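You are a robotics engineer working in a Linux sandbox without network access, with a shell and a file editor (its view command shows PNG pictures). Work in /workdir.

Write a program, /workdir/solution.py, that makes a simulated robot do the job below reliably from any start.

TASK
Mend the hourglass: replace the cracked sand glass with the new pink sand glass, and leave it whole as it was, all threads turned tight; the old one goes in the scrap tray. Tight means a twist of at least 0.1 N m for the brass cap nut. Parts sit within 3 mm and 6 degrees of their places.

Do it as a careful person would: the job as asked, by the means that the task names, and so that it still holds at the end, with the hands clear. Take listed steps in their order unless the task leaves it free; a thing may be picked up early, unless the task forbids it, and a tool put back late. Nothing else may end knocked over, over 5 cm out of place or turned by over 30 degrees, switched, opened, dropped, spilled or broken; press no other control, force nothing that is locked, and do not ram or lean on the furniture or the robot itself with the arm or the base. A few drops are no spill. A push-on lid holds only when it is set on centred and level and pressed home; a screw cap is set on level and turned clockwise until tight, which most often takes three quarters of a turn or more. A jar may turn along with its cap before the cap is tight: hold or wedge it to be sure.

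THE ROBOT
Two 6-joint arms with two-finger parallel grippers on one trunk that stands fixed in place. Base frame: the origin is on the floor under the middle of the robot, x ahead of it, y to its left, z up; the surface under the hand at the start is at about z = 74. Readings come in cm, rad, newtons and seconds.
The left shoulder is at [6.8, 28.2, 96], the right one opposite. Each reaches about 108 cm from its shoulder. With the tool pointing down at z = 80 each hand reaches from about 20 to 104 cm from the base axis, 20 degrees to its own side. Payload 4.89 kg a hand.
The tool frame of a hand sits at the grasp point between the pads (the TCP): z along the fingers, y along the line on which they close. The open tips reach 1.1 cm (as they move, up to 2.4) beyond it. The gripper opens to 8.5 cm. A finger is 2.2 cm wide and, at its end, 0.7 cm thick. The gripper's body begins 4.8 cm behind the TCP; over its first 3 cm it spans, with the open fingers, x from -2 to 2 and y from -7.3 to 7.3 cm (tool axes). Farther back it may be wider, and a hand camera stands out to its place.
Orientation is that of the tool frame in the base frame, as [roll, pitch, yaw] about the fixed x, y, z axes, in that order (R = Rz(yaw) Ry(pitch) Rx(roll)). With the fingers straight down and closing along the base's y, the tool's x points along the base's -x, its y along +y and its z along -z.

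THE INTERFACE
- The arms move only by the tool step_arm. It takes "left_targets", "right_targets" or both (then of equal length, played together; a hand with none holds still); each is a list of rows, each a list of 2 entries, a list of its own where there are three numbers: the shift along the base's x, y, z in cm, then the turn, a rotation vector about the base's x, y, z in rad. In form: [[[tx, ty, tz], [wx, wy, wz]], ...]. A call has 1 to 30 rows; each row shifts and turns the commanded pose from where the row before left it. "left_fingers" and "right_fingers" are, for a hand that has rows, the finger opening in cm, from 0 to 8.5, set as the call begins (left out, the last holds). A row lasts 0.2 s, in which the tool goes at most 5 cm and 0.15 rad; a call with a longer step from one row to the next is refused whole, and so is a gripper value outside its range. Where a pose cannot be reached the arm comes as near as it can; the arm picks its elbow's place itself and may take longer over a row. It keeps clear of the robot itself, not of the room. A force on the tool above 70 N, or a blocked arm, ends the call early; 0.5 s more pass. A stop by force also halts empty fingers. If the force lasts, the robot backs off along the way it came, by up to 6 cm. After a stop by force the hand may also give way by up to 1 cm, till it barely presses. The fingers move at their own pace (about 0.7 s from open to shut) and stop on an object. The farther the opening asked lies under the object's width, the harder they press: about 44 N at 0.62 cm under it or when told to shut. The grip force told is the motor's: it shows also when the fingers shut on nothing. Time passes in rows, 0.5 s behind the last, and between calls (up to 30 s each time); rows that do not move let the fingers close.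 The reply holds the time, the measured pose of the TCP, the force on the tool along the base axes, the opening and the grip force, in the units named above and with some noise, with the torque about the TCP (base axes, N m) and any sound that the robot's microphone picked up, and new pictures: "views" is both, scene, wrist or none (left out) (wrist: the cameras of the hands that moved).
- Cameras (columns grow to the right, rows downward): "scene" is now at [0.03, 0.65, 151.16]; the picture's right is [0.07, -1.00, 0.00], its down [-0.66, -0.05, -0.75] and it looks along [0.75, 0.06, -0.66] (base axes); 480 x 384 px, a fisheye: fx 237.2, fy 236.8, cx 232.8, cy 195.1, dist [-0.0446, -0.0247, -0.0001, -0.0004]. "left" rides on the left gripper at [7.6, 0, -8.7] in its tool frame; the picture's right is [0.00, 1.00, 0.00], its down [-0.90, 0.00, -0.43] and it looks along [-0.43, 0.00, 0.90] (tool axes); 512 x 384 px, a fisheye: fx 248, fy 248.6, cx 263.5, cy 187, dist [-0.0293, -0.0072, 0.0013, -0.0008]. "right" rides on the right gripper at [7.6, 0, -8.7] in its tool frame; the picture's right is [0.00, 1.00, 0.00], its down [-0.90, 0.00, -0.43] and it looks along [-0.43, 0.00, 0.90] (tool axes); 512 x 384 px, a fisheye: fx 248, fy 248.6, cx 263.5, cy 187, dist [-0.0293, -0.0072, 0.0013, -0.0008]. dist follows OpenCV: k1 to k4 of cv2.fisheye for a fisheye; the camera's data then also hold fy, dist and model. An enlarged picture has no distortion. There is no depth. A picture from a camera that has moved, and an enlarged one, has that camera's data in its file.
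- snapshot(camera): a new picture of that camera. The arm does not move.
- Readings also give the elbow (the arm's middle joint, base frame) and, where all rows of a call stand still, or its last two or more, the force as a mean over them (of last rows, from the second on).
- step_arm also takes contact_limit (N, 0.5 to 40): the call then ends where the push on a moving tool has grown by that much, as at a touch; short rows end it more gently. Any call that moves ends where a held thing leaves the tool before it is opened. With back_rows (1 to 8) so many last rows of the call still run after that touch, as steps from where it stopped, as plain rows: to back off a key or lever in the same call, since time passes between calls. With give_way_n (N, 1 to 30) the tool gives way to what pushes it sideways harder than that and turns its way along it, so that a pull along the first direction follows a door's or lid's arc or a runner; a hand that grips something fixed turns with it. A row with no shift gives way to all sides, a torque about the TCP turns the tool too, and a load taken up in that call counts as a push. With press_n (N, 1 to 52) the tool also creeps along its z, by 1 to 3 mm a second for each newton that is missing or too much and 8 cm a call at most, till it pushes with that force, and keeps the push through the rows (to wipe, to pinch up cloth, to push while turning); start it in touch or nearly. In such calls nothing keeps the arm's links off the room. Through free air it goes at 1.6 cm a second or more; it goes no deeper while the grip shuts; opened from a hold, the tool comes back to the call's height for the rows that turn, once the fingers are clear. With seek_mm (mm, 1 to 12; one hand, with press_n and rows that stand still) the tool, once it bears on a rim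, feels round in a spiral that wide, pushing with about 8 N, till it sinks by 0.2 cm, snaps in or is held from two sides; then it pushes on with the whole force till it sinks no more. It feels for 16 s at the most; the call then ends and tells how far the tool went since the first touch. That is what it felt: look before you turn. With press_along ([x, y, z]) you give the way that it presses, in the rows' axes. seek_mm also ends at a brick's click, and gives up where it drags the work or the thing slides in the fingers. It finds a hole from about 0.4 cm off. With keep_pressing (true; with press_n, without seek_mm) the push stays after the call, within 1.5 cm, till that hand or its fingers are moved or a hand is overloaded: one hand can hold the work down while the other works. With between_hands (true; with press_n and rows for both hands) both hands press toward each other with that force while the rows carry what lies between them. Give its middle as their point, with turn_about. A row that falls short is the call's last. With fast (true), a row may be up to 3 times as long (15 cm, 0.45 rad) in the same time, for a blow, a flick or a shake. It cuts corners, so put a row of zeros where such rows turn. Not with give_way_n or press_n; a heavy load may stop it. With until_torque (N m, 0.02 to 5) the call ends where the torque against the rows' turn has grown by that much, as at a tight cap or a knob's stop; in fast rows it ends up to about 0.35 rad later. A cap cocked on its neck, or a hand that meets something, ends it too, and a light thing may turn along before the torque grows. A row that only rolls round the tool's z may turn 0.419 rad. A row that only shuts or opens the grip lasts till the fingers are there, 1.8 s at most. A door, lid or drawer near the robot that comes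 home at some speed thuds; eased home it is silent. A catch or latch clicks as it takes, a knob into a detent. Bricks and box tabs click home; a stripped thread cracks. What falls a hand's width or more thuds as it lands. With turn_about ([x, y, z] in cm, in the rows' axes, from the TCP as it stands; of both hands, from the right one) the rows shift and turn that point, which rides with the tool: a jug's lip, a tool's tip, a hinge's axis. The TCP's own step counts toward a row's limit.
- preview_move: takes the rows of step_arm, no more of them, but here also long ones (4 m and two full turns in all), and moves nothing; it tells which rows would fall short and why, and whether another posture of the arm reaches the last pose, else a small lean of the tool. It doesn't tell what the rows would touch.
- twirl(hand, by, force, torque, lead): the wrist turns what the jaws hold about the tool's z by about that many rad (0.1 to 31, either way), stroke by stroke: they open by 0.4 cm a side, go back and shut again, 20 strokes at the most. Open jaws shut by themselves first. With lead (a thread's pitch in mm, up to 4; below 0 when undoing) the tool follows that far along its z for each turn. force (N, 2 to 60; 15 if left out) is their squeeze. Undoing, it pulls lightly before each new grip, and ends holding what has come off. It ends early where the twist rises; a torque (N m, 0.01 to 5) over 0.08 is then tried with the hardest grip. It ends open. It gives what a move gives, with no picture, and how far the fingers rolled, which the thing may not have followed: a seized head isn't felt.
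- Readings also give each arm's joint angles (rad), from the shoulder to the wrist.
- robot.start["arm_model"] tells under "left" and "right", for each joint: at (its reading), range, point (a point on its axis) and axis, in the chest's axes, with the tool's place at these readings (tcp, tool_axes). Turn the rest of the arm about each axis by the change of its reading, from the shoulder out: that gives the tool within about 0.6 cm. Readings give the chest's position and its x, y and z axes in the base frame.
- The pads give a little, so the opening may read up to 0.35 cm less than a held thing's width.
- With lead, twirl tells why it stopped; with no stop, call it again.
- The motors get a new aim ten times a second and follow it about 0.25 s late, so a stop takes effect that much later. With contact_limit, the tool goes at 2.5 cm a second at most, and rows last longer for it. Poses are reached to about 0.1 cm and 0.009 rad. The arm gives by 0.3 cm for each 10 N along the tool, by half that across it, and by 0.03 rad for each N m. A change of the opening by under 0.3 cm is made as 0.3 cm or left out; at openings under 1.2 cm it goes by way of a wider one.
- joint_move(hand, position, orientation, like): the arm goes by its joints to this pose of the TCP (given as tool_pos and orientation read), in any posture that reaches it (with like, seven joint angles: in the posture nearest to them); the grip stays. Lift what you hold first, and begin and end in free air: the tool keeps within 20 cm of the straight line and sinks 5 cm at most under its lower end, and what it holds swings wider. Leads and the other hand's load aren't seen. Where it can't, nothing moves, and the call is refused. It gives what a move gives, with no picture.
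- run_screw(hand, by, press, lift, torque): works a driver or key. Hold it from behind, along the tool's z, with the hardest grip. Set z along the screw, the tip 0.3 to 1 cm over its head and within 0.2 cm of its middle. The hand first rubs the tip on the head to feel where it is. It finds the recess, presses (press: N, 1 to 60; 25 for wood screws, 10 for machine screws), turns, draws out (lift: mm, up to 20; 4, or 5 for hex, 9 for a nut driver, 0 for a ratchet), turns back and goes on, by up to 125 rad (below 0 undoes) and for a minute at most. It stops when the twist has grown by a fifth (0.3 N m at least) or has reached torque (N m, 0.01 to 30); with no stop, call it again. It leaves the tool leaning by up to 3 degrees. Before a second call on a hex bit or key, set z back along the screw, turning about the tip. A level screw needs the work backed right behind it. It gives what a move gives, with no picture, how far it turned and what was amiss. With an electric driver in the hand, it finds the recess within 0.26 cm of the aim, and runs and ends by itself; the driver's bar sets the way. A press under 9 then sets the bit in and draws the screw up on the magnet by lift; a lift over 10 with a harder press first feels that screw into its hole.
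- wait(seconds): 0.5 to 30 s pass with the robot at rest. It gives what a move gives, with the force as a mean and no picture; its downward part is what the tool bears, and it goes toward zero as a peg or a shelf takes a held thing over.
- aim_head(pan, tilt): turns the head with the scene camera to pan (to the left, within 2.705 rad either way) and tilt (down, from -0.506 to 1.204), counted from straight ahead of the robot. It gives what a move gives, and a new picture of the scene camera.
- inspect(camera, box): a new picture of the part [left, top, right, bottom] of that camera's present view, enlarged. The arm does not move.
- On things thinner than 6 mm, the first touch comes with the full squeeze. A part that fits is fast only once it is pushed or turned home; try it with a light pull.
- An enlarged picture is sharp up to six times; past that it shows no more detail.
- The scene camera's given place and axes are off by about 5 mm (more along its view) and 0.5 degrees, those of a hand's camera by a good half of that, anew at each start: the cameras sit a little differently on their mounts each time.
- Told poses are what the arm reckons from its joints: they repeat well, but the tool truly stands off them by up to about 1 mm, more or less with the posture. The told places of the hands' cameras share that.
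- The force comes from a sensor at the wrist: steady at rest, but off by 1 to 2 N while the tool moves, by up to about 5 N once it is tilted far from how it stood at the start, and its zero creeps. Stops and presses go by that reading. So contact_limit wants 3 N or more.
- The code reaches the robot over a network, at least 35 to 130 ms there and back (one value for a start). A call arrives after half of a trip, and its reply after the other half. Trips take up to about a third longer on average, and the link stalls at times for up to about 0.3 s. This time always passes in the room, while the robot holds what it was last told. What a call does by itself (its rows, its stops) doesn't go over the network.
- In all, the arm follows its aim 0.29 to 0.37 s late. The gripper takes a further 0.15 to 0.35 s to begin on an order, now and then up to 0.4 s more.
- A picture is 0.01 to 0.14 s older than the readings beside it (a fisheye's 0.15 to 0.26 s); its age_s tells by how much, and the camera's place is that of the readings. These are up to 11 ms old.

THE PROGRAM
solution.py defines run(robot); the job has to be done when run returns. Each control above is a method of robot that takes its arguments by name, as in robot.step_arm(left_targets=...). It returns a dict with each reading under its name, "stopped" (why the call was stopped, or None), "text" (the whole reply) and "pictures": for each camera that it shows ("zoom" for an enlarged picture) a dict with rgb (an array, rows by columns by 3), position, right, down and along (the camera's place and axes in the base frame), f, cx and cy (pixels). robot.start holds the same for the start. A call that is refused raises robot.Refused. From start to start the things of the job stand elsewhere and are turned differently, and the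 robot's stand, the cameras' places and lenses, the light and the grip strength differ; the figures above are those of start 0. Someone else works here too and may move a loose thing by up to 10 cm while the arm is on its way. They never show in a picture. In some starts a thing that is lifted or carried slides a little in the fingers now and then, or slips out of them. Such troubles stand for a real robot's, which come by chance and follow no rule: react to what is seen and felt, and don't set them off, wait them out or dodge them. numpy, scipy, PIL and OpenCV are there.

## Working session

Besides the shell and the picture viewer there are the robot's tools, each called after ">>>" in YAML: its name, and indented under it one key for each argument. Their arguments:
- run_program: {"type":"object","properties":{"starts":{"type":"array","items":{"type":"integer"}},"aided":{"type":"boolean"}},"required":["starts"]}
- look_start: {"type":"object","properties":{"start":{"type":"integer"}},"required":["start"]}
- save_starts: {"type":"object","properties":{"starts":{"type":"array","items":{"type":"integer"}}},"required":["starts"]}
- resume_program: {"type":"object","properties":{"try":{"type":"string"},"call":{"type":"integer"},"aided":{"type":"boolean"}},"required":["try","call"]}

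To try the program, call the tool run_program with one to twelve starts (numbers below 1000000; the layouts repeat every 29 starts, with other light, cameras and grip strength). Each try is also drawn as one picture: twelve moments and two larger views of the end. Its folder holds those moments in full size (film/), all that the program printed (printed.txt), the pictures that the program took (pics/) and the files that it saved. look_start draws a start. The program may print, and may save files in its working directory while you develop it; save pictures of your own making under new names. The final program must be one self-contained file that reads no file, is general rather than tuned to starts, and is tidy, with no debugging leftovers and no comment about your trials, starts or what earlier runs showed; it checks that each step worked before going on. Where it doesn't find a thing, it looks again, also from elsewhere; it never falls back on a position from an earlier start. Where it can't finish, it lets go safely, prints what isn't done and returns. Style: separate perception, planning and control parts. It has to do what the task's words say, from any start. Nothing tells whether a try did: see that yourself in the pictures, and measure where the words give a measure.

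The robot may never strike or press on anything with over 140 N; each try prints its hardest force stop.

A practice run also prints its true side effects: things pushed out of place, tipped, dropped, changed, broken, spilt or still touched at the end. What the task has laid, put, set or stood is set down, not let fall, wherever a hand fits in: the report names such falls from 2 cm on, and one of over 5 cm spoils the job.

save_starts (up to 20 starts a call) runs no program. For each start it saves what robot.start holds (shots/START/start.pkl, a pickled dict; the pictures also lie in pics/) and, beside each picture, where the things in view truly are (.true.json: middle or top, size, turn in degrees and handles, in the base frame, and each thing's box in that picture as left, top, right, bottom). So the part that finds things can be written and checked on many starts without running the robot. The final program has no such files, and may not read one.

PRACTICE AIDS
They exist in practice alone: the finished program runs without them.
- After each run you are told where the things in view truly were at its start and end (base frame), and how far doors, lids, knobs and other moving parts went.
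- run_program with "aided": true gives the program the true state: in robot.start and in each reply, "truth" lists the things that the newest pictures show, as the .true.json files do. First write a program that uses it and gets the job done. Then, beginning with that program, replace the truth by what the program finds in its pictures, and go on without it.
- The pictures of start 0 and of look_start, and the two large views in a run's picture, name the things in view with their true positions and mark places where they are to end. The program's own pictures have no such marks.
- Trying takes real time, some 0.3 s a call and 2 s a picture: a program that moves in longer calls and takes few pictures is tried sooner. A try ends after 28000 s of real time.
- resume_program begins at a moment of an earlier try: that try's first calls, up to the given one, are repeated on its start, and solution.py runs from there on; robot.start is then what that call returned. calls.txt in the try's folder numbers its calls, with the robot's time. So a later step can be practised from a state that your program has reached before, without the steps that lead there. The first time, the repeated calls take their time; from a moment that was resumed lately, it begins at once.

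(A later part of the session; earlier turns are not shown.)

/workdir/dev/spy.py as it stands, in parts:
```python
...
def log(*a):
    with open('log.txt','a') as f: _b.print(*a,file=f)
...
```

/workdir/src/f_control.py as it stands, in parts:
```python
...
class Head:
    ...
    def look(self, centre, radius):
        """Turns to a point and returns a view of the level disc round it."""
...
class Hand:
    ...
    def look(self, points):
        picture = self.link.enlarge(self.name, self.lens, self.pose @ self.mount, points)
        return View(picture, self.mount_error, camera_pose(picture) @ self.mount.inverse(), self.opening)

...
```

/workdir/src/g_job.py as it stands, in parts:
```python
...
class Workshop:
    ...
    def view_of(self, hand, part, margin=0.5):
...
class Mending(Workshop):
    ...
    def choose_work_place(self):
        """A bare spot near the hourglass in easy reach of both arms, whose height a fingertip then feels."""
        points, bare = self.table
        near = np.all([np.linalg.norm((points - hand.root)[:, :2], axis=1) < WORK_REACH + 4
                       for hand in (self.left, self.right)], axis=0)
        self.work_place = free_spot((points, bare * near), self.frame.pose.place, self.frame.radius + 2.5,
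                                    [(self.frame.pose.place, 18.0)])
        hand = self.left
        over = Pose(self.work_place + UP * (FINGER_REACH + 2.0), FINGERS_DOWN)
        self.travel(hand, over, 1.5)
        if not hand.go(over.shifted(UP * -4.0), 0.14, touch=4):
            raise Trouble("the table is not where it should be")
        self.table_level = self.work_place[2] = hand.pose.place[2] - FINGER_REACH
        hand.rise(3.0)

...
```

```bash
        return stopped

    def come_onto_nut(self, k, nut, roll):
        """Goes down over the nut on post k, with the wrist wound to a roll."""
        hand = self.left
        raised = nut.pose.place[2] - self.nut_seat(k)[2] if nut.pose else 0.0
        self.find(hand, self.frame, self.over_nut(k), NUT_GRIP.open)
        nut.pose = Pose.upright(self.nut_seat(k) + UP * raised)
        hand.wind(roll)
        if hand.go(grasp(nut.pose, NUT_GRIP, levelled(hand.pose.axes)), 0.5, touch=4):
            hand.rise(4.0)
            hand.wind(0.0)
            raise Slip("the fingers came down on the nut")

    def unscrew(self, k):
        hand, nut = self.left, self.nuts[k]
        self.come_onto_nut(k, nut, STROKE / 2)
        for stroke in range(14):
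            self.centre_on(nut)
            if stroke == 0:
                self.close_on(hand, nut, NUT_GRIP, 0.0)
                self.stroke(nut, -0.6, pace=0.1)
            self.close_on(hand, nut, NUT_GRIP)
            self.stroke(nut, -STROKE + (0.6 if stroke == 0 else 0.0))
            top = self.nut_seat(k)[2] + PITCH * THREAD / TURN
            if nut.pose.place[2] > top:
                nut.pose.place[2] = top
                start = hand.pose
                if not hand.rise(0.5, 0.05, touch=3):
                    nut.pose = nut.pose.shifted(hand.pose.place - start.place)
                    break
            hand.set_fingers(NUT_GRIP.open)
            hand.wind(STROKE / 2)
        else:
            raise Trouble("a nut does not come off")
        self.note_taken(hand, nut, NUT_GRIP)
        self.nuts_on.remove(k)
        self.refit()
        hand.rise(1.6, 0.5)
        hand.wind(0.0)
        self.check_hold(hand)
        self.park(hand, self.frame.pose.place + [-6.0 + 6.0 * k, 18.0, 0.0])

    def screw_on(self, k):
        hand, nut = self.left, self.nuts[k]
        self.find(hand, nut, lambda pose: grasp(pose, NUT_GRIP, FINGERS_DOWN).shifted(UP * 4.5), NUT_GRIP.open)
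        self.take(hand, nut, NUT_GRIP, grasp(nut.pose, NUT_GRIP, FINGERS_DOWN))
        hand.rise(2.0)
        self.check_hold(hand)
        self.find(hand, self.frame, self.over_nut(k))
        hand.wind(-STROKE / 2)
        self.check_hold(hand)
        goal = setting(hand.hold, self.nut_seat(k) + UP * PITCH * THREAD / TURN, hand.pose.axes)
        hand.go(goal.shifted(UP * 0.7), 0.5, touch=4)
        hand.settle(goal.shifted(UP * 0.7), hand.hold.place)
        miss = self.lower(hand, goal)
        if abs(miss) > 0.25:
            raise Trouble("a nut does not go onto its stud")
        nut.pose = Pose.upright(at_height((hand.pose @ hand.hold).place, self.nut_seat(k)[2] + PITCH * THREAD / TURN))
        hand.rise(-0.08)
        self.stroke(nut, STROKE, about=nut.pose.place)
        hand.part = None
        for _ in range(12):
            hand.set_fingers(NUT_GRIP.open)
            hand.wind(-STROKE / 2)
            self.centre_on(nut)
            self.close_on(hand, nut, NUT_GRIP)
            near_seat = nut.pose.place[2] - self.nut_seat(k)[2] < PITCH * (STROKE + 1.5) / TURN
            if self.stroke(nut, STROKE, pace=0.15 if near_seat else 0.41, until_torque=0.06) and near_seat:
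                break
            nut.pose.place[2] = max(nut.pose.place[2], self.nut_seat(k)[2])
        else:
            raise Trouble("a nut does not come to its seat")
        self.nuts_on.add(k)
        self.refit()
        self.tighten(nut)
        hand.rise(4.0)
        hand.wind(0.0)
        self.find(hand, self.frame, self.over_nut(k))

    def tighten(self, nut):
        hand = self.left
        hand.set_fingers(NUT_GRIP.open)
        hand.wind(-1.5)
        self.centre_on(nut)
        idle = hand.twist()
        self.close_on(hand, nut, NUT_GRIP, 0.0)
        twists = [0.0]
        for _ in range(60):
            hand.swing(0.035)
            twists.append(hand.twist() - idle)
            if np.mean(twists[-2:]) > TIGHT:
                break
        else:
            raise Trouble("a nut does not get tight")
        hand.set_fingers(NUT_GRIP.open)

    # The plate

    def take_plate_off(self):
        hand, plate = self.left, self.plate
        self.find(hand, self.frame, self.over_frame, OPEN)
        plate.pose = self.frame.pose.shifted(UP * PLATE_TOP)
        self.take(hand, plate, PLATE_GRIP, grasp(plate.pose, PLATE_GRIP, FINGERS_DOWN))
        if hand.rise(3.6, 0.25, touch=6):
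            raise Trouble("the end plate does not come off")
        self.plate_on = False
        self.refit()
        self.check_hold(hand)
        self.park(hand, self.frame.pose.place + [-2.0, -18.0, 0.0])

    def put_plate_on(self):
        hand, plate = self.left, self.plate
        self.find(hand, plate, lambda pose: Pose(pose.place + UP * 8.0, FINGERS_DOWN), OPEN)
        self.take(hand, plate, PLATE_GRIP, grasp(plate.pose, PLATE_GRIP, FINGERS_DOWN))
        hand.rise(2.0)
        self.check_hold(hand)
        self.find(hand, self.frame, lambda pose: Pose(pose.place + [8.0, 0.0, 23.5], FINGERS_DOWN))
        seat = self.frame.pose.out(UP * PLATE_TOP)
        self.travel(hand, setting(hand.hold, seat + UP * 3.6, FINGERS_DOWN, self.frame.pose.yaw))
        self.check_hold(hand)
        goal = setting(hand.hold, seat, hand.pose.axes, self.frame.pose.yaw)
        hand.go(goal.shifted(UP * 2.4), 0.5, touch=4)
        hand.settle(goal.shifted(UP * 2.4), hand.hold.place, 0.04)
        if abs(self.lower(hand, goal, 4.0)) > 0.2:
            raise Trouble("the end plate does not go onto the studs")
        self.let_go(hand)
        self.plate_on = True
        self.refit()
        self.find(hand, self.frame, self.over_frame, OPEN)

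    # The glasses

    def glass_seat(self, frame=None):
        return (frame or self.frame.pose).out(UP * GLASS_SEAT)

    def scrap_old_glass(self):
        hand, glass = self.right, self.old_glass
        self.withdraw(self.left)
        self.calibrate(hand)
        glass.pose = Pose.upright(self.glass_seat())
        self.find(hand, glass, lambda pose: Pose(pose.place + [-3.0, 0.0, 24.0], FINGERS_DOWN), OPEN)
        axes = between_posts(self.frame.pose, hand.outward(glass.pose.place))
        goal = grasp(glass.pose, GLASS_GRIP, axes)
        self.travel(hand, goal.shifted(UP * 10.0), GLASS_GRIP.open)
        hand.go(goal.shifted(UP * 4.0), 0.5, touch=4)
        self.take(hand, glass, GLASS_GRIP, goal)
        if hand.rise(STUD_TOP - GLASS_SEAT + 1.2, 0.5, touch=6):
            raise Trouble("the cracked glass does not come out")
        self.check_hold(hand)
        yaw = hand.outward(self.tray)
        place = at_height(self.tray, self.board_level + 0.4) - 1.5 * heading(yaw)
        self.travel(hand, setting(hand.hold, place + UP * 16.0 - 9.0 * heading(yaw), pointing(yaw, GLASS_LEAN)))
        seen = spot_tray(hand.look([self.tray + 18 * heading(k * TURN / 8) for k in range(8)]), self.tray, 22.0)
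        if seen is not None:
            self.tray = seen
        place = at_height(self.tray, self.board_level + 0.4) - 1.5 * heading(yaw)
        self.set_down(hand, place, pointing(yaw, GLASS_LEAN))
        hand.set_fingers(OPEN)
        if not self.measure(hand, glass):
            raise Trouble("the cracked glass is not seen in the tray")
        self.withdraw(hand)

    def put_new_glass_in(self):
        hand, glass = self.left, self.new_glass

        def vantage(pose):
            yaw = hand.outward(pose.place)
            return grasp(pose, GLASS_GRIP, pointing(yaw, GLASS_LEAN)).shifted(UP * 7.0 - 5.0 * heading(yaw))

        glass.pose.place[2] = self.board_level
        self.find(hand, glass, vantage, OPEN)
        goal = grasp(glass.pose, GLASS_GRIP, hand.pose.axes)
        hand.go(goal.shifted(UP * 6.0))
        self.take(hand, glass, GLASS_GRIP, goal)
        hand.rise(1.5, 0.5)
        self.check_hold(hand)

        def over(frame, height=STUD_TOP - GLASS_SEAT + 1.2):
            return setting(hand.hold, self.glass_seat(frame) + UP * height,
                           between_posts(frame, hand.outward(frame.place)))

        self.find(hand, self.frame, over)
        self.check_hold(hand)
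        if hand.go(over(self.frame.pose, 1.3), 0.5, touch=4):
            raise Trouble("the pink glass met something on its way in")
        hand.settle(over(self.frame.pose, 1.3), hand.hold.place)
        if abs(self.lower(hand, over(self.frame.pose, 0.0))) > 0.25:
            raise Trouble("the pink glass does not go into its ring")
        self.let_go(hand, 10.0)
        self.find(hand, self.frame, self.over_frame, OPEN)
        glass.pose = Pose.upright(self.glass_seat())
        if not self.measure(hand, glass):
            raise Trouble("the pink glass is not seen in the frame")

    def steps(self):
        return [("find the things", self.survey),
                ("choose a place to work", self.choose_work_place),
                ("bring the hourglass near", self.bring_hourglass_near),
                *((f"unscrew nut {k + 1}", self.unscrew, k) for k in range(3)),
                ("take the end plate off", self.take_plate_off),
                ("put the cracked glass in the tray", self.scrap_old_glass),
                ("put the pink glass in", self.put_new_glass_in),
                ("put the end plate on", self.put_plate_on),
                *((f"screw nut {k + 1} tight", self.screw_on, k) for k in range(3)),
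                ("put the hourglass back", self.put_hourglass_back),
                ("clear the hands", self.withdraw, self.left)]


def run(robot):
    job = Mending(robot)
    steps = job.steps()
    for number, (_, step, *arguments) in enumerate(steps):
        try:
            job.retry(step, *arguments)
        except (Trouble, robot.Refused) as trouble:
            print(f"Stopped: {trouble}. Not done: {', '.join(name for name, *_ in steps[number:])}.")
            return
    print("The hourglass is mended.")
E
cat > dev/spy.py <<'E'


# ---- dev logging (not part of the final program)
import builtins as _b, time as _t, traceback as _tb, sys as _s
np.set_printoptions(precision=2, suppress=True, linewidth=250)
_S=dict(n=0,truth=None,t=0)
def log(*a):
    with open('log.txt','a') as f: _b.print(*a,file=f)
def print(*a):
    log('PRINT',*a); _b.print(*a)
def _tr():
    T=_S['truth'] or []
    return ' | '.join(f"{t['name'].split()[-1] if 'glass'!=t['name'].split()[-1] else t['name'].split()[0]} {t.get('centre',t.get('top'))} {t.get('yaw')} {t.get('tilt')}" for t in T)
class _Spy:
    def __init__(s,r): s._r=r; s.start=r.start; s.Refused=r.Refused
    def __getattr__(s,name):
        def call(**kw):
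            rep=getattr(s._r,name)(**kw); _S['n']+=1; n=_S['n']; who=[f.name for f in _tb.extract_stack()[-8:-1] if f.name not in('call','play','run','retry','_run','w')][-3:]
            if rep.get('truth'): _S['truth']=rep['truth']
            if name=='step_arm':
                h='left' if 'left_targets' in kw else 'right'; R=Rotation.from_euler('xyz',rep[h+'_orientation']).as_matrix(); _S['t']=rep['time_s']
                extra=[l for l in rep['text'].split('\n') if l.strip() and not l.startswith(('left_','right_','time_s','chest','head pan','left joints allow','right joints allow','stopped in','stops so far'))]
                log(f"[{n}] {'.'.join(who)} {h[0]} t={rep['time_s']} p={rep[h+'_tool_pos']} tilt={np.round(R[:2,2]*1000)} q6={rep[h+'_joint angles'][6]} F={rep[h+'_contact_force']} Mz={rep[h+'_moment'][2]} w={rep[h+'_grip_width']} g={rep[h+'_grip_force']}",('STOP '+rep['stopped'][:150]) if rep['stopped'] else '',('EXTRA '+str(extra)) if extra else '')
            elif name=='inspect':
                log(f"[{n}] {'.'.join(who)} ZOOM {kw}")
                if rep.get('truth'): log('   T',_tr())
            elif name=='preview_move': log(f"[{n}] preview",rep['text'][:60])
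            return rep
        return call
_fit=fit_shape
def fit_shape(views,shape,pose,*a,**k):
    f=_fit(views,shape,pose,*a,**k); v=views[0]
    log(f"   FIT {shape[0].name} {f.pose.place} yaw {np.degrees(f.pose.yaw):.1f} tilt {np.degrees(f.pose.tilt):.1f} d={f.pose.place-pose.place} s={f.score:.2f} err={list(np.round(v.mount_error+f.mount_change,4))if len(views)>1 else ''} w={v.opening}",' '.join(f'{k}:{x:.2f}' for k,x in sorted(f.support.items())))
    return f
_retry=Workshop.retry
def w(self,step,*a):
    log('== STEP',step.__name__,a,_S['t'])
    try: return _retry(self,step,*a)
    except Exception: log(_tb.format_exc()); raise
Workshop.retry=w
_run=run
def run(robot): _run(_Spy(robot)); log('END',_S['t'],_t.process_time())
E
cat > build.sh <<'E'
#!/bin/bash
cd /workdir; cat src/[a-z]_*.py > final.py; if [ "$1" = final ]; then cp final.py solution.py; else cat final.py dev/spy.py "$@" > solution.py; fi; python3 -m py_compile solution.py && wc -l final.py
E
chmod +x build.sh; ./build.sh
cat > dev/t7.py <<'E'
exec(open('/workdir/dev/tk.py').read())
P='runs/010_start4/pics/'
v=load(P+'005_zoom',hand=False)
fr=Part('f',frame_shape(True,(0,1,2))); g=Part('g',glass_shape(True),('pink',2.5,5,45))
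C=np.array([76,0,74.])
for p in (fr,g):
    t=time.time(); f=spot(v,p,C,32,[74.5],STANDING+[0,0,.6,0,0,0]); print(f and desc(f),f and sup(f),time.time()-t)
print(spot_tray(v,C+[0,0,2.5],42))
ms=[tinted(v,k) for k in ('table','brass','pink','red')]
cv2.imwrite('tmp/a.png',np.hstack([m*255 for m in ms]).astype('u1'))
E
python3 dev/t7.py
```

```text
1328 final.py
[87.247  8.636 74.538] yaw -0.03 tilt 0.01 score 0.62 base:0.43 knob:0.64 nut0:0.51 nut1:0.49 nut2:0.62 plate:0.88 post0:0.26 post1:0.85 post2:0.79 shoulder1:0.58 shoulder2:0.54 5.0530993938446045
[93.656 21.832 74.356] yaw 0.00 tilt 0.00 score 0.62 glass:0.51 sand:0.81 0.6435253620147705
[ 90.1 -11.4  76.5]
```

View /workdir/tmp/a.png

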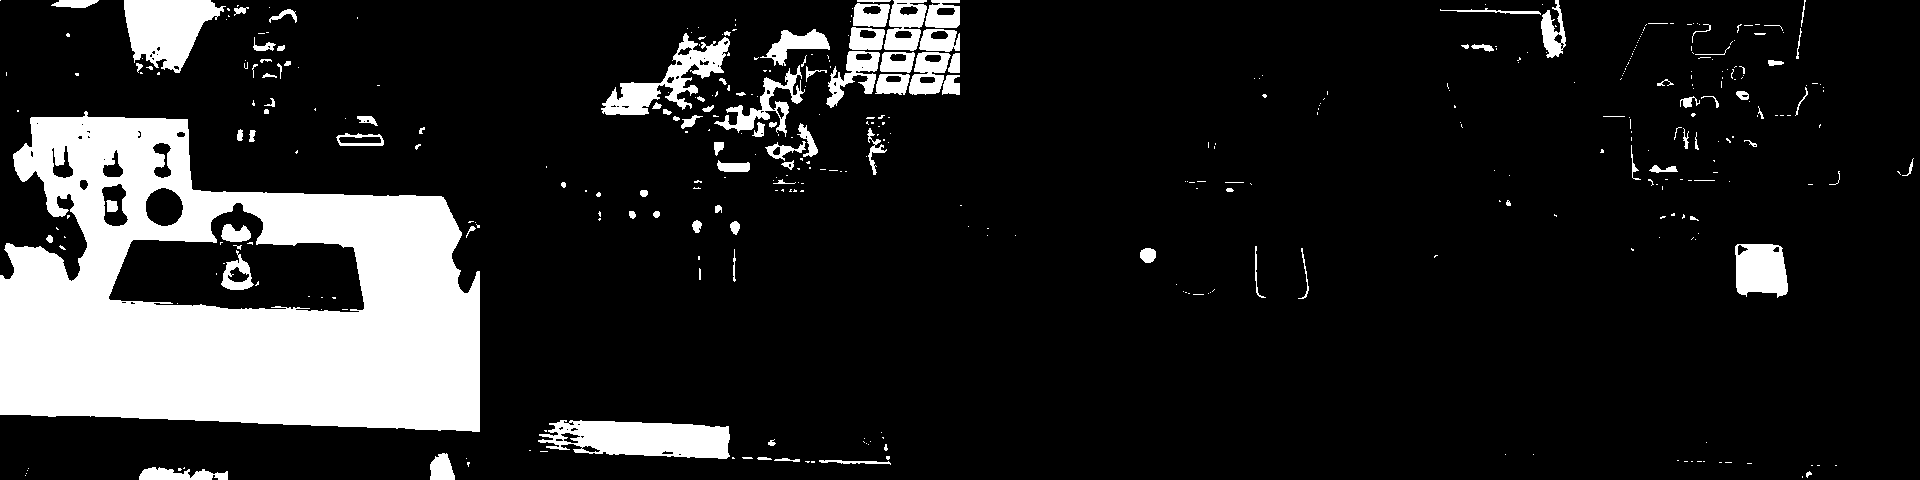

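```bash
cd /workdir; sed -i 's/self.frame.pose.place, self.frame.radius + 2.5,/self.frame.pose.place, self.frame.radius + 3.5,/' src/g_job.py; ./build.sh
```

```text
1328 final.py
```

>>> run_program:
  starts: [1,5,18]
  aided: true

```text
start 1: the program ran to its end; ended at 527 s after 282 calls; force stops 0; side effects: hourglass lid is still touched; picture: runs/013_start1/film.png
truly, at the start (base frame, cm): hourglass frame middle [86.6, 10.3, 83.2], turned -89.0 degrees; pink sand glass middle [92.3, 23.4, 81.2], turned -89.0 degrees; hourglass end plate middle [86.6, 10.3, 90.7], turned -89.0 degrees; brass cap nut middle [91.3, 10.4, 91.9], turned -89.0 degrees; brass cap nut middle [84.2, 14.3, 91.9], turned -89.0 degrees; brass cap nut middle [84.3, 6.2, 91.9], turned -89.0 degrees; cracked sand glass middle [86.6, 10.3, 83.0], turned -89.0 degrees; scrap tray top [90.0, -9.6, 75.1], turned -89.0 degrees
truly, at the end (base frame, cm): hourglass frame middle [66.0, 6.9, 82.5], turned -70.0 degrees; pink sand glass middle [92.3, 23.4, 81.2], turned -89.0 degrees; hourglass end plate middle [64.1, -11.0, 75.8], turned -70.0 degrees; brass cap nut middle [60.7, 25.0, 75.0], turned -163.0 degrees; brass cap nut middle [67.1, 25.0, 75.0], turned -178.0 degrees; brass cap nut middle [72.1, 27.5, 75.0], turned -156.0 degrees; cracked sand glass middle [66.0, 6.9, 82.3], turned -70.0 degrees; scrap tray middle [90.0, -9.6, 76.2], turned -89.0 degrees; blue work board middle [89.6, 10.4, 74.3], turned -89.0 degrees
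Stopped: the end plate found no footing. Not done: take the end plate off, put the cracked glass in the tray, put the pink glass in, put the end plate on, screw nut 1 tight, screw nut 2 tight, screw nut 3 tight, put the hourglass back, clear the hands.

start 5: the program ran to its end; ended at 654 s after 361 calls; force stops 0; side effects: none; picture: runs/013_start5/film.png
truly, at the start (base frame, cm): hourglass frame middle [81.5, 6.7, 83.2], turned -90.0 degrees; pink sand glass middle [87.4, 19.7, 81.2], turned -90.0 degrees; hourglass end plate middle [81.5, 6.7, 90.7], turned -90.0 degrees; brass cap nut middle [86.2, 6.7, 91.9], turned -90.0 degrees; brass cap nut middle [79.1, 10.7, 91.9], turned -90.0 degrees; brass cap nut middle [79.2, 2.6, 91.9], turned -90.0 degrees; cracked sand glass middle [81.5, 6.7, 83.0], turned -90.0 degrees; scrap tray top [84.6, -13.3, 75.1], turned -90.0 degrees; scrap tray middle [84.6, -13.3, 76.2], turned -90.0 degrees
truly, at the end (base frame, cm): hourglass frame middle [62.4, 7.3, 82.5], turned -86.0 degrees; pink sand glass middle [62.3, 7.3, 82.3], turned -130.0 degrees; hourglass end plate middle [60.4, -10.5, 75.7], turned -86.0 degrees; brass cap nut middle [56.4, 25.5, 75.0], turned -164.0 degrees; brass cap nut middle [62.4, 25.5, 75.0], turned -165.0 degrees; brass cap nut middle [68.4, 25.5, 75.0], turned -163.0 degrees; cracked sand glass middle [83.4, -13.8, 81.6], turned -130.0 degrees; scrap tray top [84.6, -13.3, 75.1], turned -90.0 degrees; blue work board middle [84.5, 6.7, 74.3], turned -90.0 degrees; scrap tray middle [84.6, -13.3, 76.2], turned -90.0 degrees
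Stopped: the pink glass is not seen in the frame. Not done: put the pink glass in, put the end plate on, screw nut 1 tight, screw nut 2 tight, screw nut 3 tight, put the hourglass back, clear the hands.

start 18: the program ran to its end; ended at 240 s after 80 calls; force stops 0; side effects: none; picture: runs/013_start18/film.png
truly, at the start (base frame, cm): hourglass frame middle [80.5, -4.0, 83.2], turned -90.0 degrees; pink sand glass middle [86.5, 9.0, 81.2], turned -90.0 degrees; hourglass end plate middle [80.5, -4.0, 90.7], turned -90.0 degrees; brass cap nut middle [85.2, -4.0, 91.9], turned -90.0 degrees; brass cap nut middle [78.1, 0.0, 91.9], turned -90.0 degrees; brass cap nut middle [78.1, -8.1, 91.9], turned -90.0 degrees; cracked sand glass middle [80.5, -4.0, 83.0], turned -90.0 degrees; scrap tray top [83.5, -24.0, 75.1], turned -90.0 degrees; scrap tray middle [83.5, -24.0, 76.2], turned -90.0 degrees
truly, at the end (base frame, cm): hourglass frame middle [80.5, -4.0, 83.2], turned -90.0 degrees; pink sand glass middle [86.5, 9.0, 81.2], turned -90.0 degrees; hourglass end plate middle [80.5, -4.0, 90.7], turned -90.0 degrees; brass cap nut middle [85.2, -4.0, 91.9], turned -90.0 degrees; brass cap nut middle [78.1, 0.0, 91.9], turned -90.0 degrees; brass cap nut middle [78.1, -8.1, 91.9], turned -90.0 degrees; cracked sand glass middle [80.5, -4.0, 83.0], turned -90.0 degrees; scrap tray top [83.5, -24.0, 75.1], turned -90.0 degrees; blue work board middle [83.5, -4.0, 74.3], turned -90.0 degrees; scrap tray middle [83.5, -24.0, 76.2], turned -90.0 degrees
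the hourglass has been moved; trying again
the hourglass has been moved; trying again
the hourglass has been moved; trying again
the hourglass has been moved; trying again
Stopped: the hourglass has been moved. Not done: bring the hourglass near, unscrew nut 1, unscrew nut 2, unscrew nut 3, take the end plate off, put the cracked glass in the tray, put the pink glass in, put the end plate on, screw nut 1 tight, screw nut 2 tight, screw nut 3 tight, put the hourglass back, clear the hands.
```

```bash
cd /workdir; grep -v "^   T" runs/013_start18/log.txt | cut -c1-230 | sed -n 1,42p
```

```text
== STEP survey () 0
[1] survey.go l t=2.0 p=[45.97, 38.03, 109.97] tilt=[ 2. -4.] q6=-0.244 F=[0.4, -0.5, 0.2] Mz=0.02 w=8.52 g=0.1  
[2] survey.go r t=3.8 p=[45.97, -38.02, 109.9] tilt=[ 3. -2.] q6=-0.239 F=[0.2, -0.3, 0.2] Mz=-0.01 w=8.52 g=0.1  
[5] survey.look.enlarge ZOOM {'camera': 'scene', 'box': [149, 114, 339, 305]}
   FIT base [79.84 -3.65 73.6 ] yaw 0.3 tilt 0.0 d=[ 0.64  0.19 -0.68] s=0.63 err= w=0.0 base:0.61 knob:0.62 nut0:0.49 nut1:0.66 nut2:0.64 plate:0.66 post0:0.56 post1:0.88 post2:0.73 shoulder1:0.26
   FIT base [100.77  -4.26  74.51] yaw -31.1 tilt 0.0 d=[0.45 0.22 0.23] s=0.20 err= w=0.0 base:0.16 knob:0.16 nut0:0.28 nut1:0.29 nut2:0.21 plate:0.21 post0:0.20 post1:0.02 post2:0.05 shoulder2:0.01
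   FIT base [81.17 -3.09 74.08] yaw -54.5 tilt 0.0 d=[-0.59  0.11 -0.2 ] s=0.20 err= w=0.0 base:0.28 knob:0.16 nut0:0.07 nut1:0.19 nut2:0.30 plate:0.20 post0:0.11 post1:0.31 post2:0.14 shoulder2:0.39
   FIT glass [85.01  9.23 74.31] yaw 0.0 tilt 0.0 d=[ 0.41  0.03 -0.19] s=0.53 err= w=0.0 glass:0.40 sand:0.78
   FIT glass [ 80.78 -18.98  74.67] yaw 0.0 tilt 0.0 d=[ 0.36 -0.18  0.17] s=0.12 err= w=0.0 glass:0.08 sand:0.19
   FIT glass [ 78.95 -29.74  74.25] yaw 0.0 tilt 0.0 d=[-0.45 -0.05 -0.25] s=0.10 err= w=0.0 glass:0.04 sand:0.20
== STEP choose_work_place () 3.8
[6] choose_work_place.travel.go l t=16.0 p=[60.89, -1.07, 109.93] tilt=[-3.  1.] q6=0.471 F=[0.4, -1.0, 0.6] Mz=0.01 w=1.48 g=0.2  
[7] choose_work_place.travel.go l t=28.4 p=[60.98, -1.03, 80.62] tilt=[ 5. -2.] q6=0.471 F=[-0.2, -0.5, 0.8] Mz=0.03 w=1.48 g=0.0  
[8] choose_work_place.travel.go l t=30.0 p=[60.92, -1.03, 78.65] tilt=[ 5. -2.] q6=0.473 F=[-0.3, -0.4, 0.4] Mz=0.01 w=1.48 g=0.0  
[9] choose_work_place.go l t=34.4 p=[60.94, -1.07, 76.47] tilt=[ 5. -2.] q6=0.473 F=[0.2, -0.3, 0.9] Mz=0.02 w=1.48 g=0.0 STOP stopped in row 19 (left hand): the force on the tool changed by as much as was asked; the commanded pos
[10] choose_work_place.rise.go l t=36.0 p=[60.92, -1.07, 79.44] tilt=[ 5. -2.] q6=0.473 F=[0.3, -0.8, 0.2] Mz=-0.01 w=1.48 g=0.1  
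== STEP bring_hourglass_near () 36.0
[11] preview every row is in reach
[12] bring_hourglass_near.travel.go l t=38.0 p=[60.93, -1.05, 99.58] tilt=[ 5. -2.] q6=0.471 F=[-0.5, -0.6, -0.2] Mz=0.01 w=1.48 g=0.1  
[13] bring_hourglass_near.travel.go l t=40.0 p=[77.3, -1.99, 99.59] tilt=[1. 1.] q6=-0.161 F=[-0.4, -1.0, 0.6] Mz=0.0 w=8.52 g=0.1  
[15] view_of.look.enlarge ZOOM {'camera': 'left', 'box': [165, 90, 367, 292]}
   FIT base [81.2  -4.43 73.69] yaw 1.5 tilt 0.0 d=[-0.15  0.11  0.31] s=0.18 err= w=8.52 base:0.19 knob:0.18 nut0:0.11 nut1:0.33 nut2:0.07 plate:0.23 post1:0.20
   FIT base [80.83 -4.51 73.34] yaw -2.7 tilt 0.0 d=[ 0.1   0.03 -0.04] s=0.17 err= w=8.52 base:0.33 knob:0.11 nut0:0.11 nut1:0.29 nut2:0.10 plate:0.19 post1:0.16
   FIT base [80.91 -4.37 73.78] yaw 0.1 tilt 0.0 d=[-0.18 -0.1   0.4 ] s=0.18 err= w=8.52 base:0.31 knob:0.08 nut0:0.17 nut1:0.34 nut2:0.07 plate:0.15 post1:0.16
[16] preview every row is in reach
[17] search.travel.go l t=48.6 p=[77.29, -2.01, 109.34] tilt=[ 5. -1.] q6=-0.159 F=[-0.3, 0.0, -0.5] Mz=0.01 w=8.52 g=0.1  EXTRA ['left hand out of reach, approached as far as the arm can: row 3 (row 3: joint 3 at its end (1 is at
[18] search.travel.go l t=50.0 p=[72.07, 1.14, 110.02] tilt=[1. 1.] q6=-0.171 F=[0.1, -0.9, -0.1] Mz=0.02 w=8.52 g=0.0  
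[20] search.look.enlarge ZOOM {'camera': 'left', 'box': [140, 30, 378, 269]}
   FIT base [81.06 -4.68 73.84] yaw 1.4 tilt 0.0 d=[0.1  0.08 0.01] s=0.32 err= w=8.52 base:0.28 knob:0.41 nut0:0.34 nut1:0.27 nut2:0.28 plate:0.38 post1:0.26 post2:0.09
   FIT base [80.09 -4.29 73.83] yaw -0.6 tilt 0.0 d=[-0.02 -0.36 -0.  ] s=0.20 err= w=8.52 base:0.38 knob:0.15 nut0:0.20 nut1:0.19 nut2:0.21 plate:0.12 post1:0.36 post2:0.02
   FIT base [82.04 -4.74 73.83] yaw 4.2 tilt 0.0 d=[-0.04  0.03 -0.  ] s=0.16 err= w=8.52 base:0.17 knob:0.08 nut0:0.12 nut1:0.27 nut2:0.13 plate:0.14 post1:0.32 post2:0.08
   FIT base [81.21 -4.73 73.38] yaw 1.8 tilt 0.0 d=[-0.03  0.04  0.  ] s=0.28 err= w=8.52 base:0.26 knob:0.48 nut0:0.18 nut1:0.38 nut2:0.20 plate:0.27 post1:0.26 post2:0.06
   FIT base [80.05 -4.33 73.38] yaw -1.9 tilt 0.0 d=[-0.07 -0.12 -0.  ] s=0.22 err= w=8.52 base:0.33 knob:0.13 nut0:0.27 nut1:0.27 nut2:0.18 plate:0.14 post1:0.31 post2:0.01
   FIT base [82.05 -4.95 73.38] yaw 3.3 tilt 0.0 d=[-0.3  0.1 -0. ] s=0.17 err= w=8.52 base:0.21 knob:0.13 nut0:0.17 nut1:0.25 nut2:0.13 plate:0.15 post1:0.24 post2:0.04
[21] preview every row is in reach
[22] search.travel.go l t=65.2 p=[71.38, -6.71, 110.09] tilt=[1. 2.] q6=0.819 F=[-0.3, -1.0, 0.7] Mz=0.0 w=8.52 g=0.0  
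[24] search.look.enlarge ZOOM {'camera': 'left', 'box': [142, 29, 382, 270]}
   FIT base [81.19 -4.2  73.84] yaw 0.5 tilt 0.0 d=[-0.05  0.01  0.01] s=0.34 err= w=8.52 base:0.30 knob:0.50 nut0:0.29 nut1:0.22 nut2:0.51 plate:0.32 post1:0.26 post2:0.27
   FIT base [82.17 -3.95 73.83] yaw 0.4 tilt 0.0 d=[-0.19 -0.02  0.  ] s=0.19 err= w=8.52 base:0.19 knob:0.29 nut0:0.28 nut1:0.10 nut2:0.20 plate:0.17 post1:0.02 post2:0.05
   FIT base [79.89 -4.35 73.83] yaw 2.9 tilt 0.0 d=[-0.23  0.13 -0.  ] s=0.22 err= w=8.52 base:0.36 knob:0.18 nut0:0.32 nut1:0.20 nut2:0.19 plate:0.10 post1:0.15 post2:0.40
   FIT base [81.66 -4.03 73.39] yaw 0.2 tilt 0.0 d=[ 0.14 -0.11  0.01] s=0.30 err= w=8.52 base:0.34 knob:0.41 nut0:0.38 nut1:0.16 nut2:0.34 plate:0.29 post1:0.22 post2:0.09
   FIT base [82.45 -4.02 73.38] yaw -0.2 tilt 0.0 d=[-0.19 -0.09  0.  ] s=0.18 err= w=8.52 base:0.16 knob:0.22 nut0:0.21 nut1:0.10 nut2:0.26 plate:0.16 post1:0.03 post2:0.10
```

```bash
cd /workdir; cat > dev/lg.sh <<'E'
#!/bin/bash
# lg.sh run from to [width]
awk -v a="$2" -v b="$3" '/^\[/{n=substr($1,2)+0} n>=a && n<=b' runs/$1/log.txt | sed 's/stopped in row/row/; s/the force on the tool changed.*/TOUCH/; s/the torque grew.*/TORQUE/; s/view_of.look.enlarge //; s/ err= / /; s/, /,/g; s/  */ /g' | cut -c1-${4:-200}
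E
chmod +x dev/lg.sh; dev/lg.sh 013_start1 11 75 | grep -v "ZOOM\|preview"
```

```text
[12] bring_hourglass_near.travel.go l t=37.4 p=[66.49,7.0,99.93] tilt=[ 3. -0.] q6=0.33 F=[0.0,0.6,-0.2] Mz=-0.02 w=1.51 g=0.1 
[13] bring_hourglass_near.travel.go l t=39.1 p=[82.99,11.23,99.81] tilt=[-7. 1.] q6=-0.161 F=[0.2,0.6,-0.3] Mz=-0.01 w=8.53 g=0.1 
 T frame [86.6,10.3,83.2] -89.0 0 | pink [92.3,23.4,81.2] -89.0 0 | plate [86.6,10.3,90.7] -89.0 0 | nut [91.3,10.4,91.9] -89.0 0 | nut [84.2,14.3,91.9] -89.0 0 | nut [84.3,6.2,91.9] -89.0 0 | cracked
 FIT base [86.43 10.01 74.54] yaw 1.3 tilt 0.0 d=[-0.61 0.12 0.89] s=0.42 w=8.53 base:0.47 knob:0.50 nut0:0.60 nut1:0.28 nut2:0.32 plate:0.48 post1:0.23 post2:0.28
 FIT base [86.42 10. 74.06] yaw -0.9 tilt 0.0 d=[-0.16 0.11 0.41] s=0.27 w=8.53 base:0.38 knob:0.30 nut0:0.11 nut1:0.47 nut2:0.16 plate:0.31 post1:0.15 post2:0.10
 FIT base [86.56 9.72 74.14] yaw 0.7 tilt 0.0 d=[-0.21 0.2 0.49] s=0.23 w=8.53 base:0.32 knob:0.11 nut0:0.15 nut1:0.14 nut2:0.37 plate:0.35 post1:0.06 post2:0.32
[17] carry_hourglass.take.go l t=48.2 p=[86.4,10.03,97.79] tilt=[ 3. -7.] q6=-0.157 F=[-0.4,0.2,-0.4] Mz=-0.01 w=3.59 g=0.2 
[18] carry_hourglass.take.go l t=50.8 p=[86.39,10.02,93.37] tilt=[1. 3.] q6=-0.154 F=[-0.2,0.9,0.5] Mz=-0.01 w=3.59 g=0.0 
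[19] take.close_on.set_fingers l t=52.2 p=[86.47,10.14,93.42] tilt=[1. 3.] q6=-0.154 F=[0.9,3.1,-0.2] Mz=0.0 w=2.08 g=33.0 
[20] carry_hourglass.rise.go l t=53.9 p=[86.46,10.0,94.27] tilt=[1. 2.] q6=-0.154 F=[0.3,0.8,-9.7] Mz=-0.02 w=2.08 g=33.3 
 T frame [86.5,10.1,84.1] -89.0 0 | pink [92.3,23.4,81.2] -89.0 0 | plate [86.5,10.0,91.6] -89.0 0 | nut [91.2,10.1,92.8] -89.0 0 | nut [84.1,14.0,92.8] -89.0 0 | nut [84.3,5.9,92.8] -89.0 0 | cracked
 FIT base [86.19 9.92 75.59] yaw 1.0 tilt 0.4 d=[-0.23 0.07 0.2 ] s=0.55 w=2.08 base:0.69 knob:0.40 nut0:0.46 nut1:0.62 nut2:0.48 plate:0.69 post1:0.15
 FIT base [86.19 9.92 75.59] yaw 1.0 tilt 0.4 d=[-0.22 0.07 0.2 ] s=0.55 w=2.08 base:0.68 knob:0.40 nut0:0.46 nut1:0.62 nut2:0.48 plate:0.69 post1:0.15
[23] bring_hourglass_near.carry_hourglass.go l t=62.3 p=[71.74,7.91,94.33] tilt=[-6. 3.] q6=-0.073 F=[0.9,0.8,-9.4] Mz=-0.02 w=2.08 g=32.1 
[24] bring_hourglass_near.carry_hourglass.go l t=65.0 p=[66.84,7.22,94.29] tilt=[-6. 3.] q6=-0.042 F=[0.0,0.8,-9.7] Mz=-0.01 w=2.08 g=32.6 
[25] carry_hourglass.lower.go l t=69.2 p=[66.73,7.2,92.67] tilt=[ 1. -6.] q6=-0.044 F=[0.5,0.6,-8.1] Mz=-0.02 w=2.08 g=32.6 STOP row 17 (left hand): TOUCH
[26] carry_hourglass.let_go.set_fingers l t=70.6 p=[66.74,7.2,92.68] tilt=[ 1. -6.] q6=-0.044 F=[-0.2,0.5,0.1] Mz=-0.01 w=3.56 g=0.1 
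[27] let_go.rise.go l t=72.4 p=[66.72,7.19,96.72] tilt=[ 1. -6.] q6=-0.044 F=[-0.2,0.6,-0.5] Mz=-0.03 w=3.56 g=0.1 
[28] find.travel.go l t=73.4 p=[66.72,7.18,97.93] tilt=[ 1. -6.] q6=-0.044 F=[0.1,0.6,-0.5] Mz=-0.02 w=3.56 g=0.1 
[29] find.travel.go l t=75.4 p=[66.44,7.09,98.02] tilt=[10. -4.] q6=0.326 F=[0.0,0.7,-0.5] Mz=-0.01 w=8.53 g=0.0 
 T frame [66.8,7.2,82.5] -88.0 0 | pink [92.3,23.4,81.2] -89.0 0 | plate [66.8,7.2,90.0] -88.0 0 | nut [71.5,7.3,91.2] -88.0 0 | nut [64.4,11.2,91.2] -88.0 0 | nut [64.6,3.0,91.2] -88.0 0 | cracked [6
 FIT base [66.61 6.94 74.02] yaw 1.4 tilt 0.1 d=[ 0.14 -0.06 0.03] s=0.60 w=8.53 base:0.51 knob:0.64 nut0:0.59 nut1:0.55 nut2:0.56 plate:0.69
[32] calibrate.wind.swing l t=78.7 p=[66.46,7.06,98.05] tilt=[1. 5.] q6=2.105 F=[0.3,0.4,-0.8] Mz=-0.01 w=8.53 g=0.2 
 T frame [66.8,7.2,82.5] -88.0 0 | pink [92.3,23.4,81.2] -89.0 0 | plate [66.8,7.2,90.0] -88.0 0 | nut [71.5,7.3,91.2] -88.0 0 | nut [64.4,11.2,91.2] -88.0 0 | nut [64.6,3.0,91.2] -88.0 0 | cracked [6
[35] calibrate.wind.swing l t=81.9 p=[66.42,7.06,98.01] tilt=[ 6. -4.] q6=-0.003 F=[0.6,0.9,-0.6] Mz=-0.01 w=8.53 g=0.0 
 T frame [66.8,7.2,82.5] -88.0 0 | pink [92.3,23.4,81.2] -89.0 0 | plate [66.8,7.2,90.0] -88.0 0 | nut [71.5,7.3,91.2] -88.0 0 | nut [64.4,11.2,91.2] -88.0 0 | nut [64.6,3.0,91.2] -88.0 0 | cracked [6
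[38] calibrate.wind.swing l t=85.3 p=[66.46,7.05,98.04] tilt=[-6. -4.] q6=-2.105 F=[0.0,0.5,-1.0] Mz=-0.01 w=8.53 g=0.0 
 T frame [66.8,7.2,82.5] -88.0 0 | pink [92.3,23.4,81.2] -89.0 0 | plate [66.8,7.2,90.0] -88.0 0 | nut [71.5,7.3,91.2] -88.0 0 | nut [64.4,11.2,91.2] -88.0 0 | nut [64.6,3.0,91.2] -88.0 0 | cracked [6
[41] calibrate.wind.swing l t=88.5 p=[66.41,7.06,98.03] tilt=[ 7. -1.] q6=0.005 F=[0.2,1.2,-0.5] Mz=0.0 w=8.53 g=0.1 
[42] bring_hourglass_near.calibrate.go l t=90.0 p=[60.66,6.94,104.01] tilt=[ 0. -0.] q6=0.365 F=[0.6,0.4,-0.8] Mz=-0.02 w=8.53 g=0.1 
 T frame [66.8,7.2,82.5] -88.0 0 | pink [92.3,23.4,81.2] -89.0 0 | plate [66.8,7.2,90.0] -88.0 0 | nut [71.5,7.3,91.2] -88.0 0 | nut [64.4,11.2,91.2] -88.0 0 | nut [64.6,3.0,91.2] -88.0 0 | cracked [6
 FIT base [66.64 7.15 74.02] yaw 1.3 tilt 0.0 d=[ 0.04 0.21 -0. ] s=0.52 err=[np.float64(0.1596),np.float64(0.1064),np.float64(-0.0019),np.float64(0.0026),np.float64(0.0035),np.float64(0.0024)] w=8.53
 FIT base [66.64 7.15 74.02] yaw 1.2 tilt 0.0 d=[-0. 0.01 0. ] s=0.58 err=[np.float64(0.1537),np.float64(0.0858),np.float64(0.0078),np.float64(0.0015),np.float64(0.0038),np.float64(0.0035)] w=8.53 bas
 FIT base [66.64 7.16 74.02] yaw 1.2 tilt 0.1 d=[0. 0. 0.] s=0.58 err=[np.float64(0.1511),np.float64(0.0864),np.float64(0.0068),np.float64(0.0016),np.float64(0.0039),np.float64(0.004)] w=8.53 base:0.5
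 FIT base [86.42 10.25 74.72] yaw 0.9 tilt 0.0 d=[-0.01 0.24 0.17] s=0.59 w=8.53 base:0.54 knob:0.59 nut0:0.60 nut1:0.72 nut2:0.53 plate:0.61 post1:0.28 post2:0.06
== STEP unscrew (0,) 90.0
[45] find.travel.go l t=95.1 p=[71.37,7.2,104.01] tilt=[-3. 2.] q6=0.309 F=[-0.1,0.4,-0.9] Mz=0.0 w=3.17 g=0.0 
[46] find.travel.go l t=98.7 p=[71.32,7.32,96.95] tilt=[5. 2.] q6=0.309 F=[0.6,0.4,0.2] Mz=0.01 w=3.17 g=0.1 
 T frame [66.8,7.2,82.5] -88.0 0 | pink [92.3,23.4,81.2] -89.0 0 | plate [66.8,7.2,90.0] -88.0 0 | nut [71.5,7.3,91.2] -88.0 0 | nut [64.4,11.2,91.2] -88.0 0 | nut [64.6,3.0,91.2] -88.0 0 | cracked [6
 FIT base [66.64 7.2 74. ] yaw 1.2 tilt 0.1 d=[-0. 0.04 -0.02] s=0.59 w=3.17 knob:0.46 nut0:0.57 nut1:0.56 nut2:0.54 plate:0.80
[49] come_onto_nut.wind.swing l t=102.5 p=[71.33,7.32,96.95] tilt=[-9. 3.] q6=-2.808 F=[0.2,0.4,-1.0] Mz=-0.02 w=3.17 g=0.0 
[50] unscrew.come_onto_nut.go l t=104.9 p=[71.35,7.24,93.0] tilt=[2. 4.] q6=-2.801 F=[0.2,0.9,-0.3] Mz=0.0 w=3.17 g=0.1 
 T frame [66.8,7.2,82.5] -88.0 0 | pink [92.3,23.4,81.2] -89.0 0 | plate [66.8,7.2,90.0] -88.0 0 | nut [71.5,7.3,91.2] -88.0 0 | nut [64.4,11.2,91.2] -88.0 0 | nut [64.6,3.0,91.2] -88.0 0 | cracked [6
 FIT nut [71.33 7.23 90.2 ] yaw -0.0 tilt 0.0 d=[-0.01 -0.05 -0. ] s=0.55 w=3.17 nut:0.55
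[53] unscrew.close_on.set_fingers l t=107.5 p=[71.35,7.26,93.02] tilt=[2. 4.] q6=-2.803 F=[0.7,1.9,-0.3] Mz=-0.01 w=2.08 g=32.3 
[54] unscrew.stroke.swing l t=109.5 p=[71.33,7.21,93.04] tilt=[6. 4.] q6=-2.203 F=[2.4,0.2,0.1] Mz=-0.02 w=2.08 g=33.0 
[55] unscrew.close_on.set_fingers l t=111.2 p=[71.35,7.21,93.02] tilt=[7. 4.] q6=-2.201 F=[2.3,0.1,1.8] Mz=0.0 w=2.08 g=11.0 
[56] unscrew.stroke.swing l t=114.6 p=[71.37,7.24,93.06] tilt=[ 4. -3.] q6=2.798 F=[2.2,0.7,-0.8] Mz=-0.02 w=2.08 g=11.4 
[57] unscrew.set_fingers l t=116.0 p=[71.3,7.27,93.08] tilt=[ 4. -3.] q6=2.798 F=[-0.2,0.7,-0.4] Mz=-0.02 w=3.25 g=0.0 
[58] unscrew.wind.swing l t=119.6 p=[71.31,7.28,93.13] tilt=[2. 2.] q6=-2.8 F=[0.0,0.4,-0.3] Mz=-0.01 w=3.25 g=0.0 
 T frame [66.8,7.1,82.5] -89.0 0 | pink [92.3,23.4,81.2] -89.0 0 | plate [66.8,7.1,90.0] -89.0 0 | nut [71.5,7.2,91.3] -128.0 0 | nut [64.4,11.1,91.2] -89.0 0 | nut [64.6,3.0,91.2] -89.0 0 | cracked [
 FIT nut [71.34 7.16 90.3 ] yaw -0.0 tilt 0.0 d=[ 0.01 -0.07 0.01] s=0.55 w=3.25 nut:0.55
[61] unscrew.centre_on.go l t=121.8 p=[71.4,7.1,93.08] tilt=[2. 2.] q6=-2.796 F=[0.0,0.8,-0.3] Mz=-0.01 w=3.25 g=0.0 
[62] centre_on.settle.go l t=122.8 p=[71.3,7.19,92.97] tilt=[ 2. -7.] q6=-2.8 F=[-0.4,0.7,-0.9] Mz=-0.01 w=3.25 g=0.0 
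[63] unscrew.close_on.set_fingers l t=124.2 p=[71.31,7.18,92.97] tilt=[ 2. -7.] q6=-2.8 F=[0.1,-0.1,-0.1] Mz=-0.01 w=2.08 g=9.6 
[64] unscrew.stroke.swing l t=127.8 p=[71.38,7.19,93.11] tilt=[-4. -2.] q6=2.798 F=[2.4,1.2,-1.6] Mz=-0.02 w=2.08 g=9.3 
[65] unscrew.set_fingers l t=129.2 p=[71.28,7.18,93.11] tilt=[-3. -2.] q6=2.8 F=[0.7,0.7,-0.9] Mz=0.0 w=3.2 g=0.0 
[66] unscrew.wind.swing l t=132.8 p=[71.28,7.2,93.12] tilt=[-6. -8.] q6=-2.803 F=[-0.5,0.8,-0.9] Mz=0.01 w=3.25 g=0.1 
 T frame [66.9,7.1,82.5] -90.0 0 | pink [92.3,23.4,81.2] -89.0 0 | plate [66.9,7.1,90.0] -90.0 0 | nut [71.6,7.1,91.4] -167.0 0 | nut [64.6,11.1,91.2] -90.0 0 | nut [64.6,3.0,91.2] -90.0 0 | cracked [
 FIT nut [71.46 7.06 90.38] yaw 0.0 tilt 0.0 d=[ 0.12 -0.11 -0. ] s=0.60 w=3.25 nut:0.60
[69] centre_on.settle.go l t=135.1 p=[71.46,7.01,93.13] tilt=[3. 2.] q6=-2.796 F=[0.7,0.8,-1.0] Mz=0.0 w=3.2 g=0.1 
[70] unscrew.close_on.set_fingers l t=136.4 p=[71.49,7.04,93.12] tilt=[5. 2.] q6=-2.796 F=[1.3,0.5,-0.9] Mz=-0.01 w=2.03 g=9.1 
[71] unscrew.stroke.swing l t=140.1 p=[71.56,7.07,93.24] tilt=[8. 2.] q6=2.805 F=[3.0,1.1,-1.2] Mz=-0.02 w=2.03 g=8.7 
[72] unscrew.set_fingers l t=141.4 p=[71.49,7.02,93.26] tilt=[8. 2.] q6=2.805 F=[0.5,1.0,-0.6] Mz=-0.02 w=3.2 g=0.1 
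[73] unscrew.wind.swing l t=145.0 p=[71.5,7.02,93.28] tilt=[7. 4.] q6=-2.803 F=[0.0,0.8,-0.3] Mz=-0.02 w=3.2 g=0.1 
 T frame [67.1,7.0,82.5] -90.0 0 | pink [92.3,23.4,81.2] -89.0 0 | plate [67.0,7.0,90.0] -90.0 0 | nut [71.8,7.0,91.5] 156.0 0 | nut [64.7,11.1,91.2] -90.0 0 | nut [64.7,3.0,91.2] -90.0 0 | cracked [6
 FIT nut [71.57 6.97 90.48] yaw -0.0 tilt 0.0 d=[ 0.11 -0.08 0.01] s=0.60 w=3.2 nut:0.60
```

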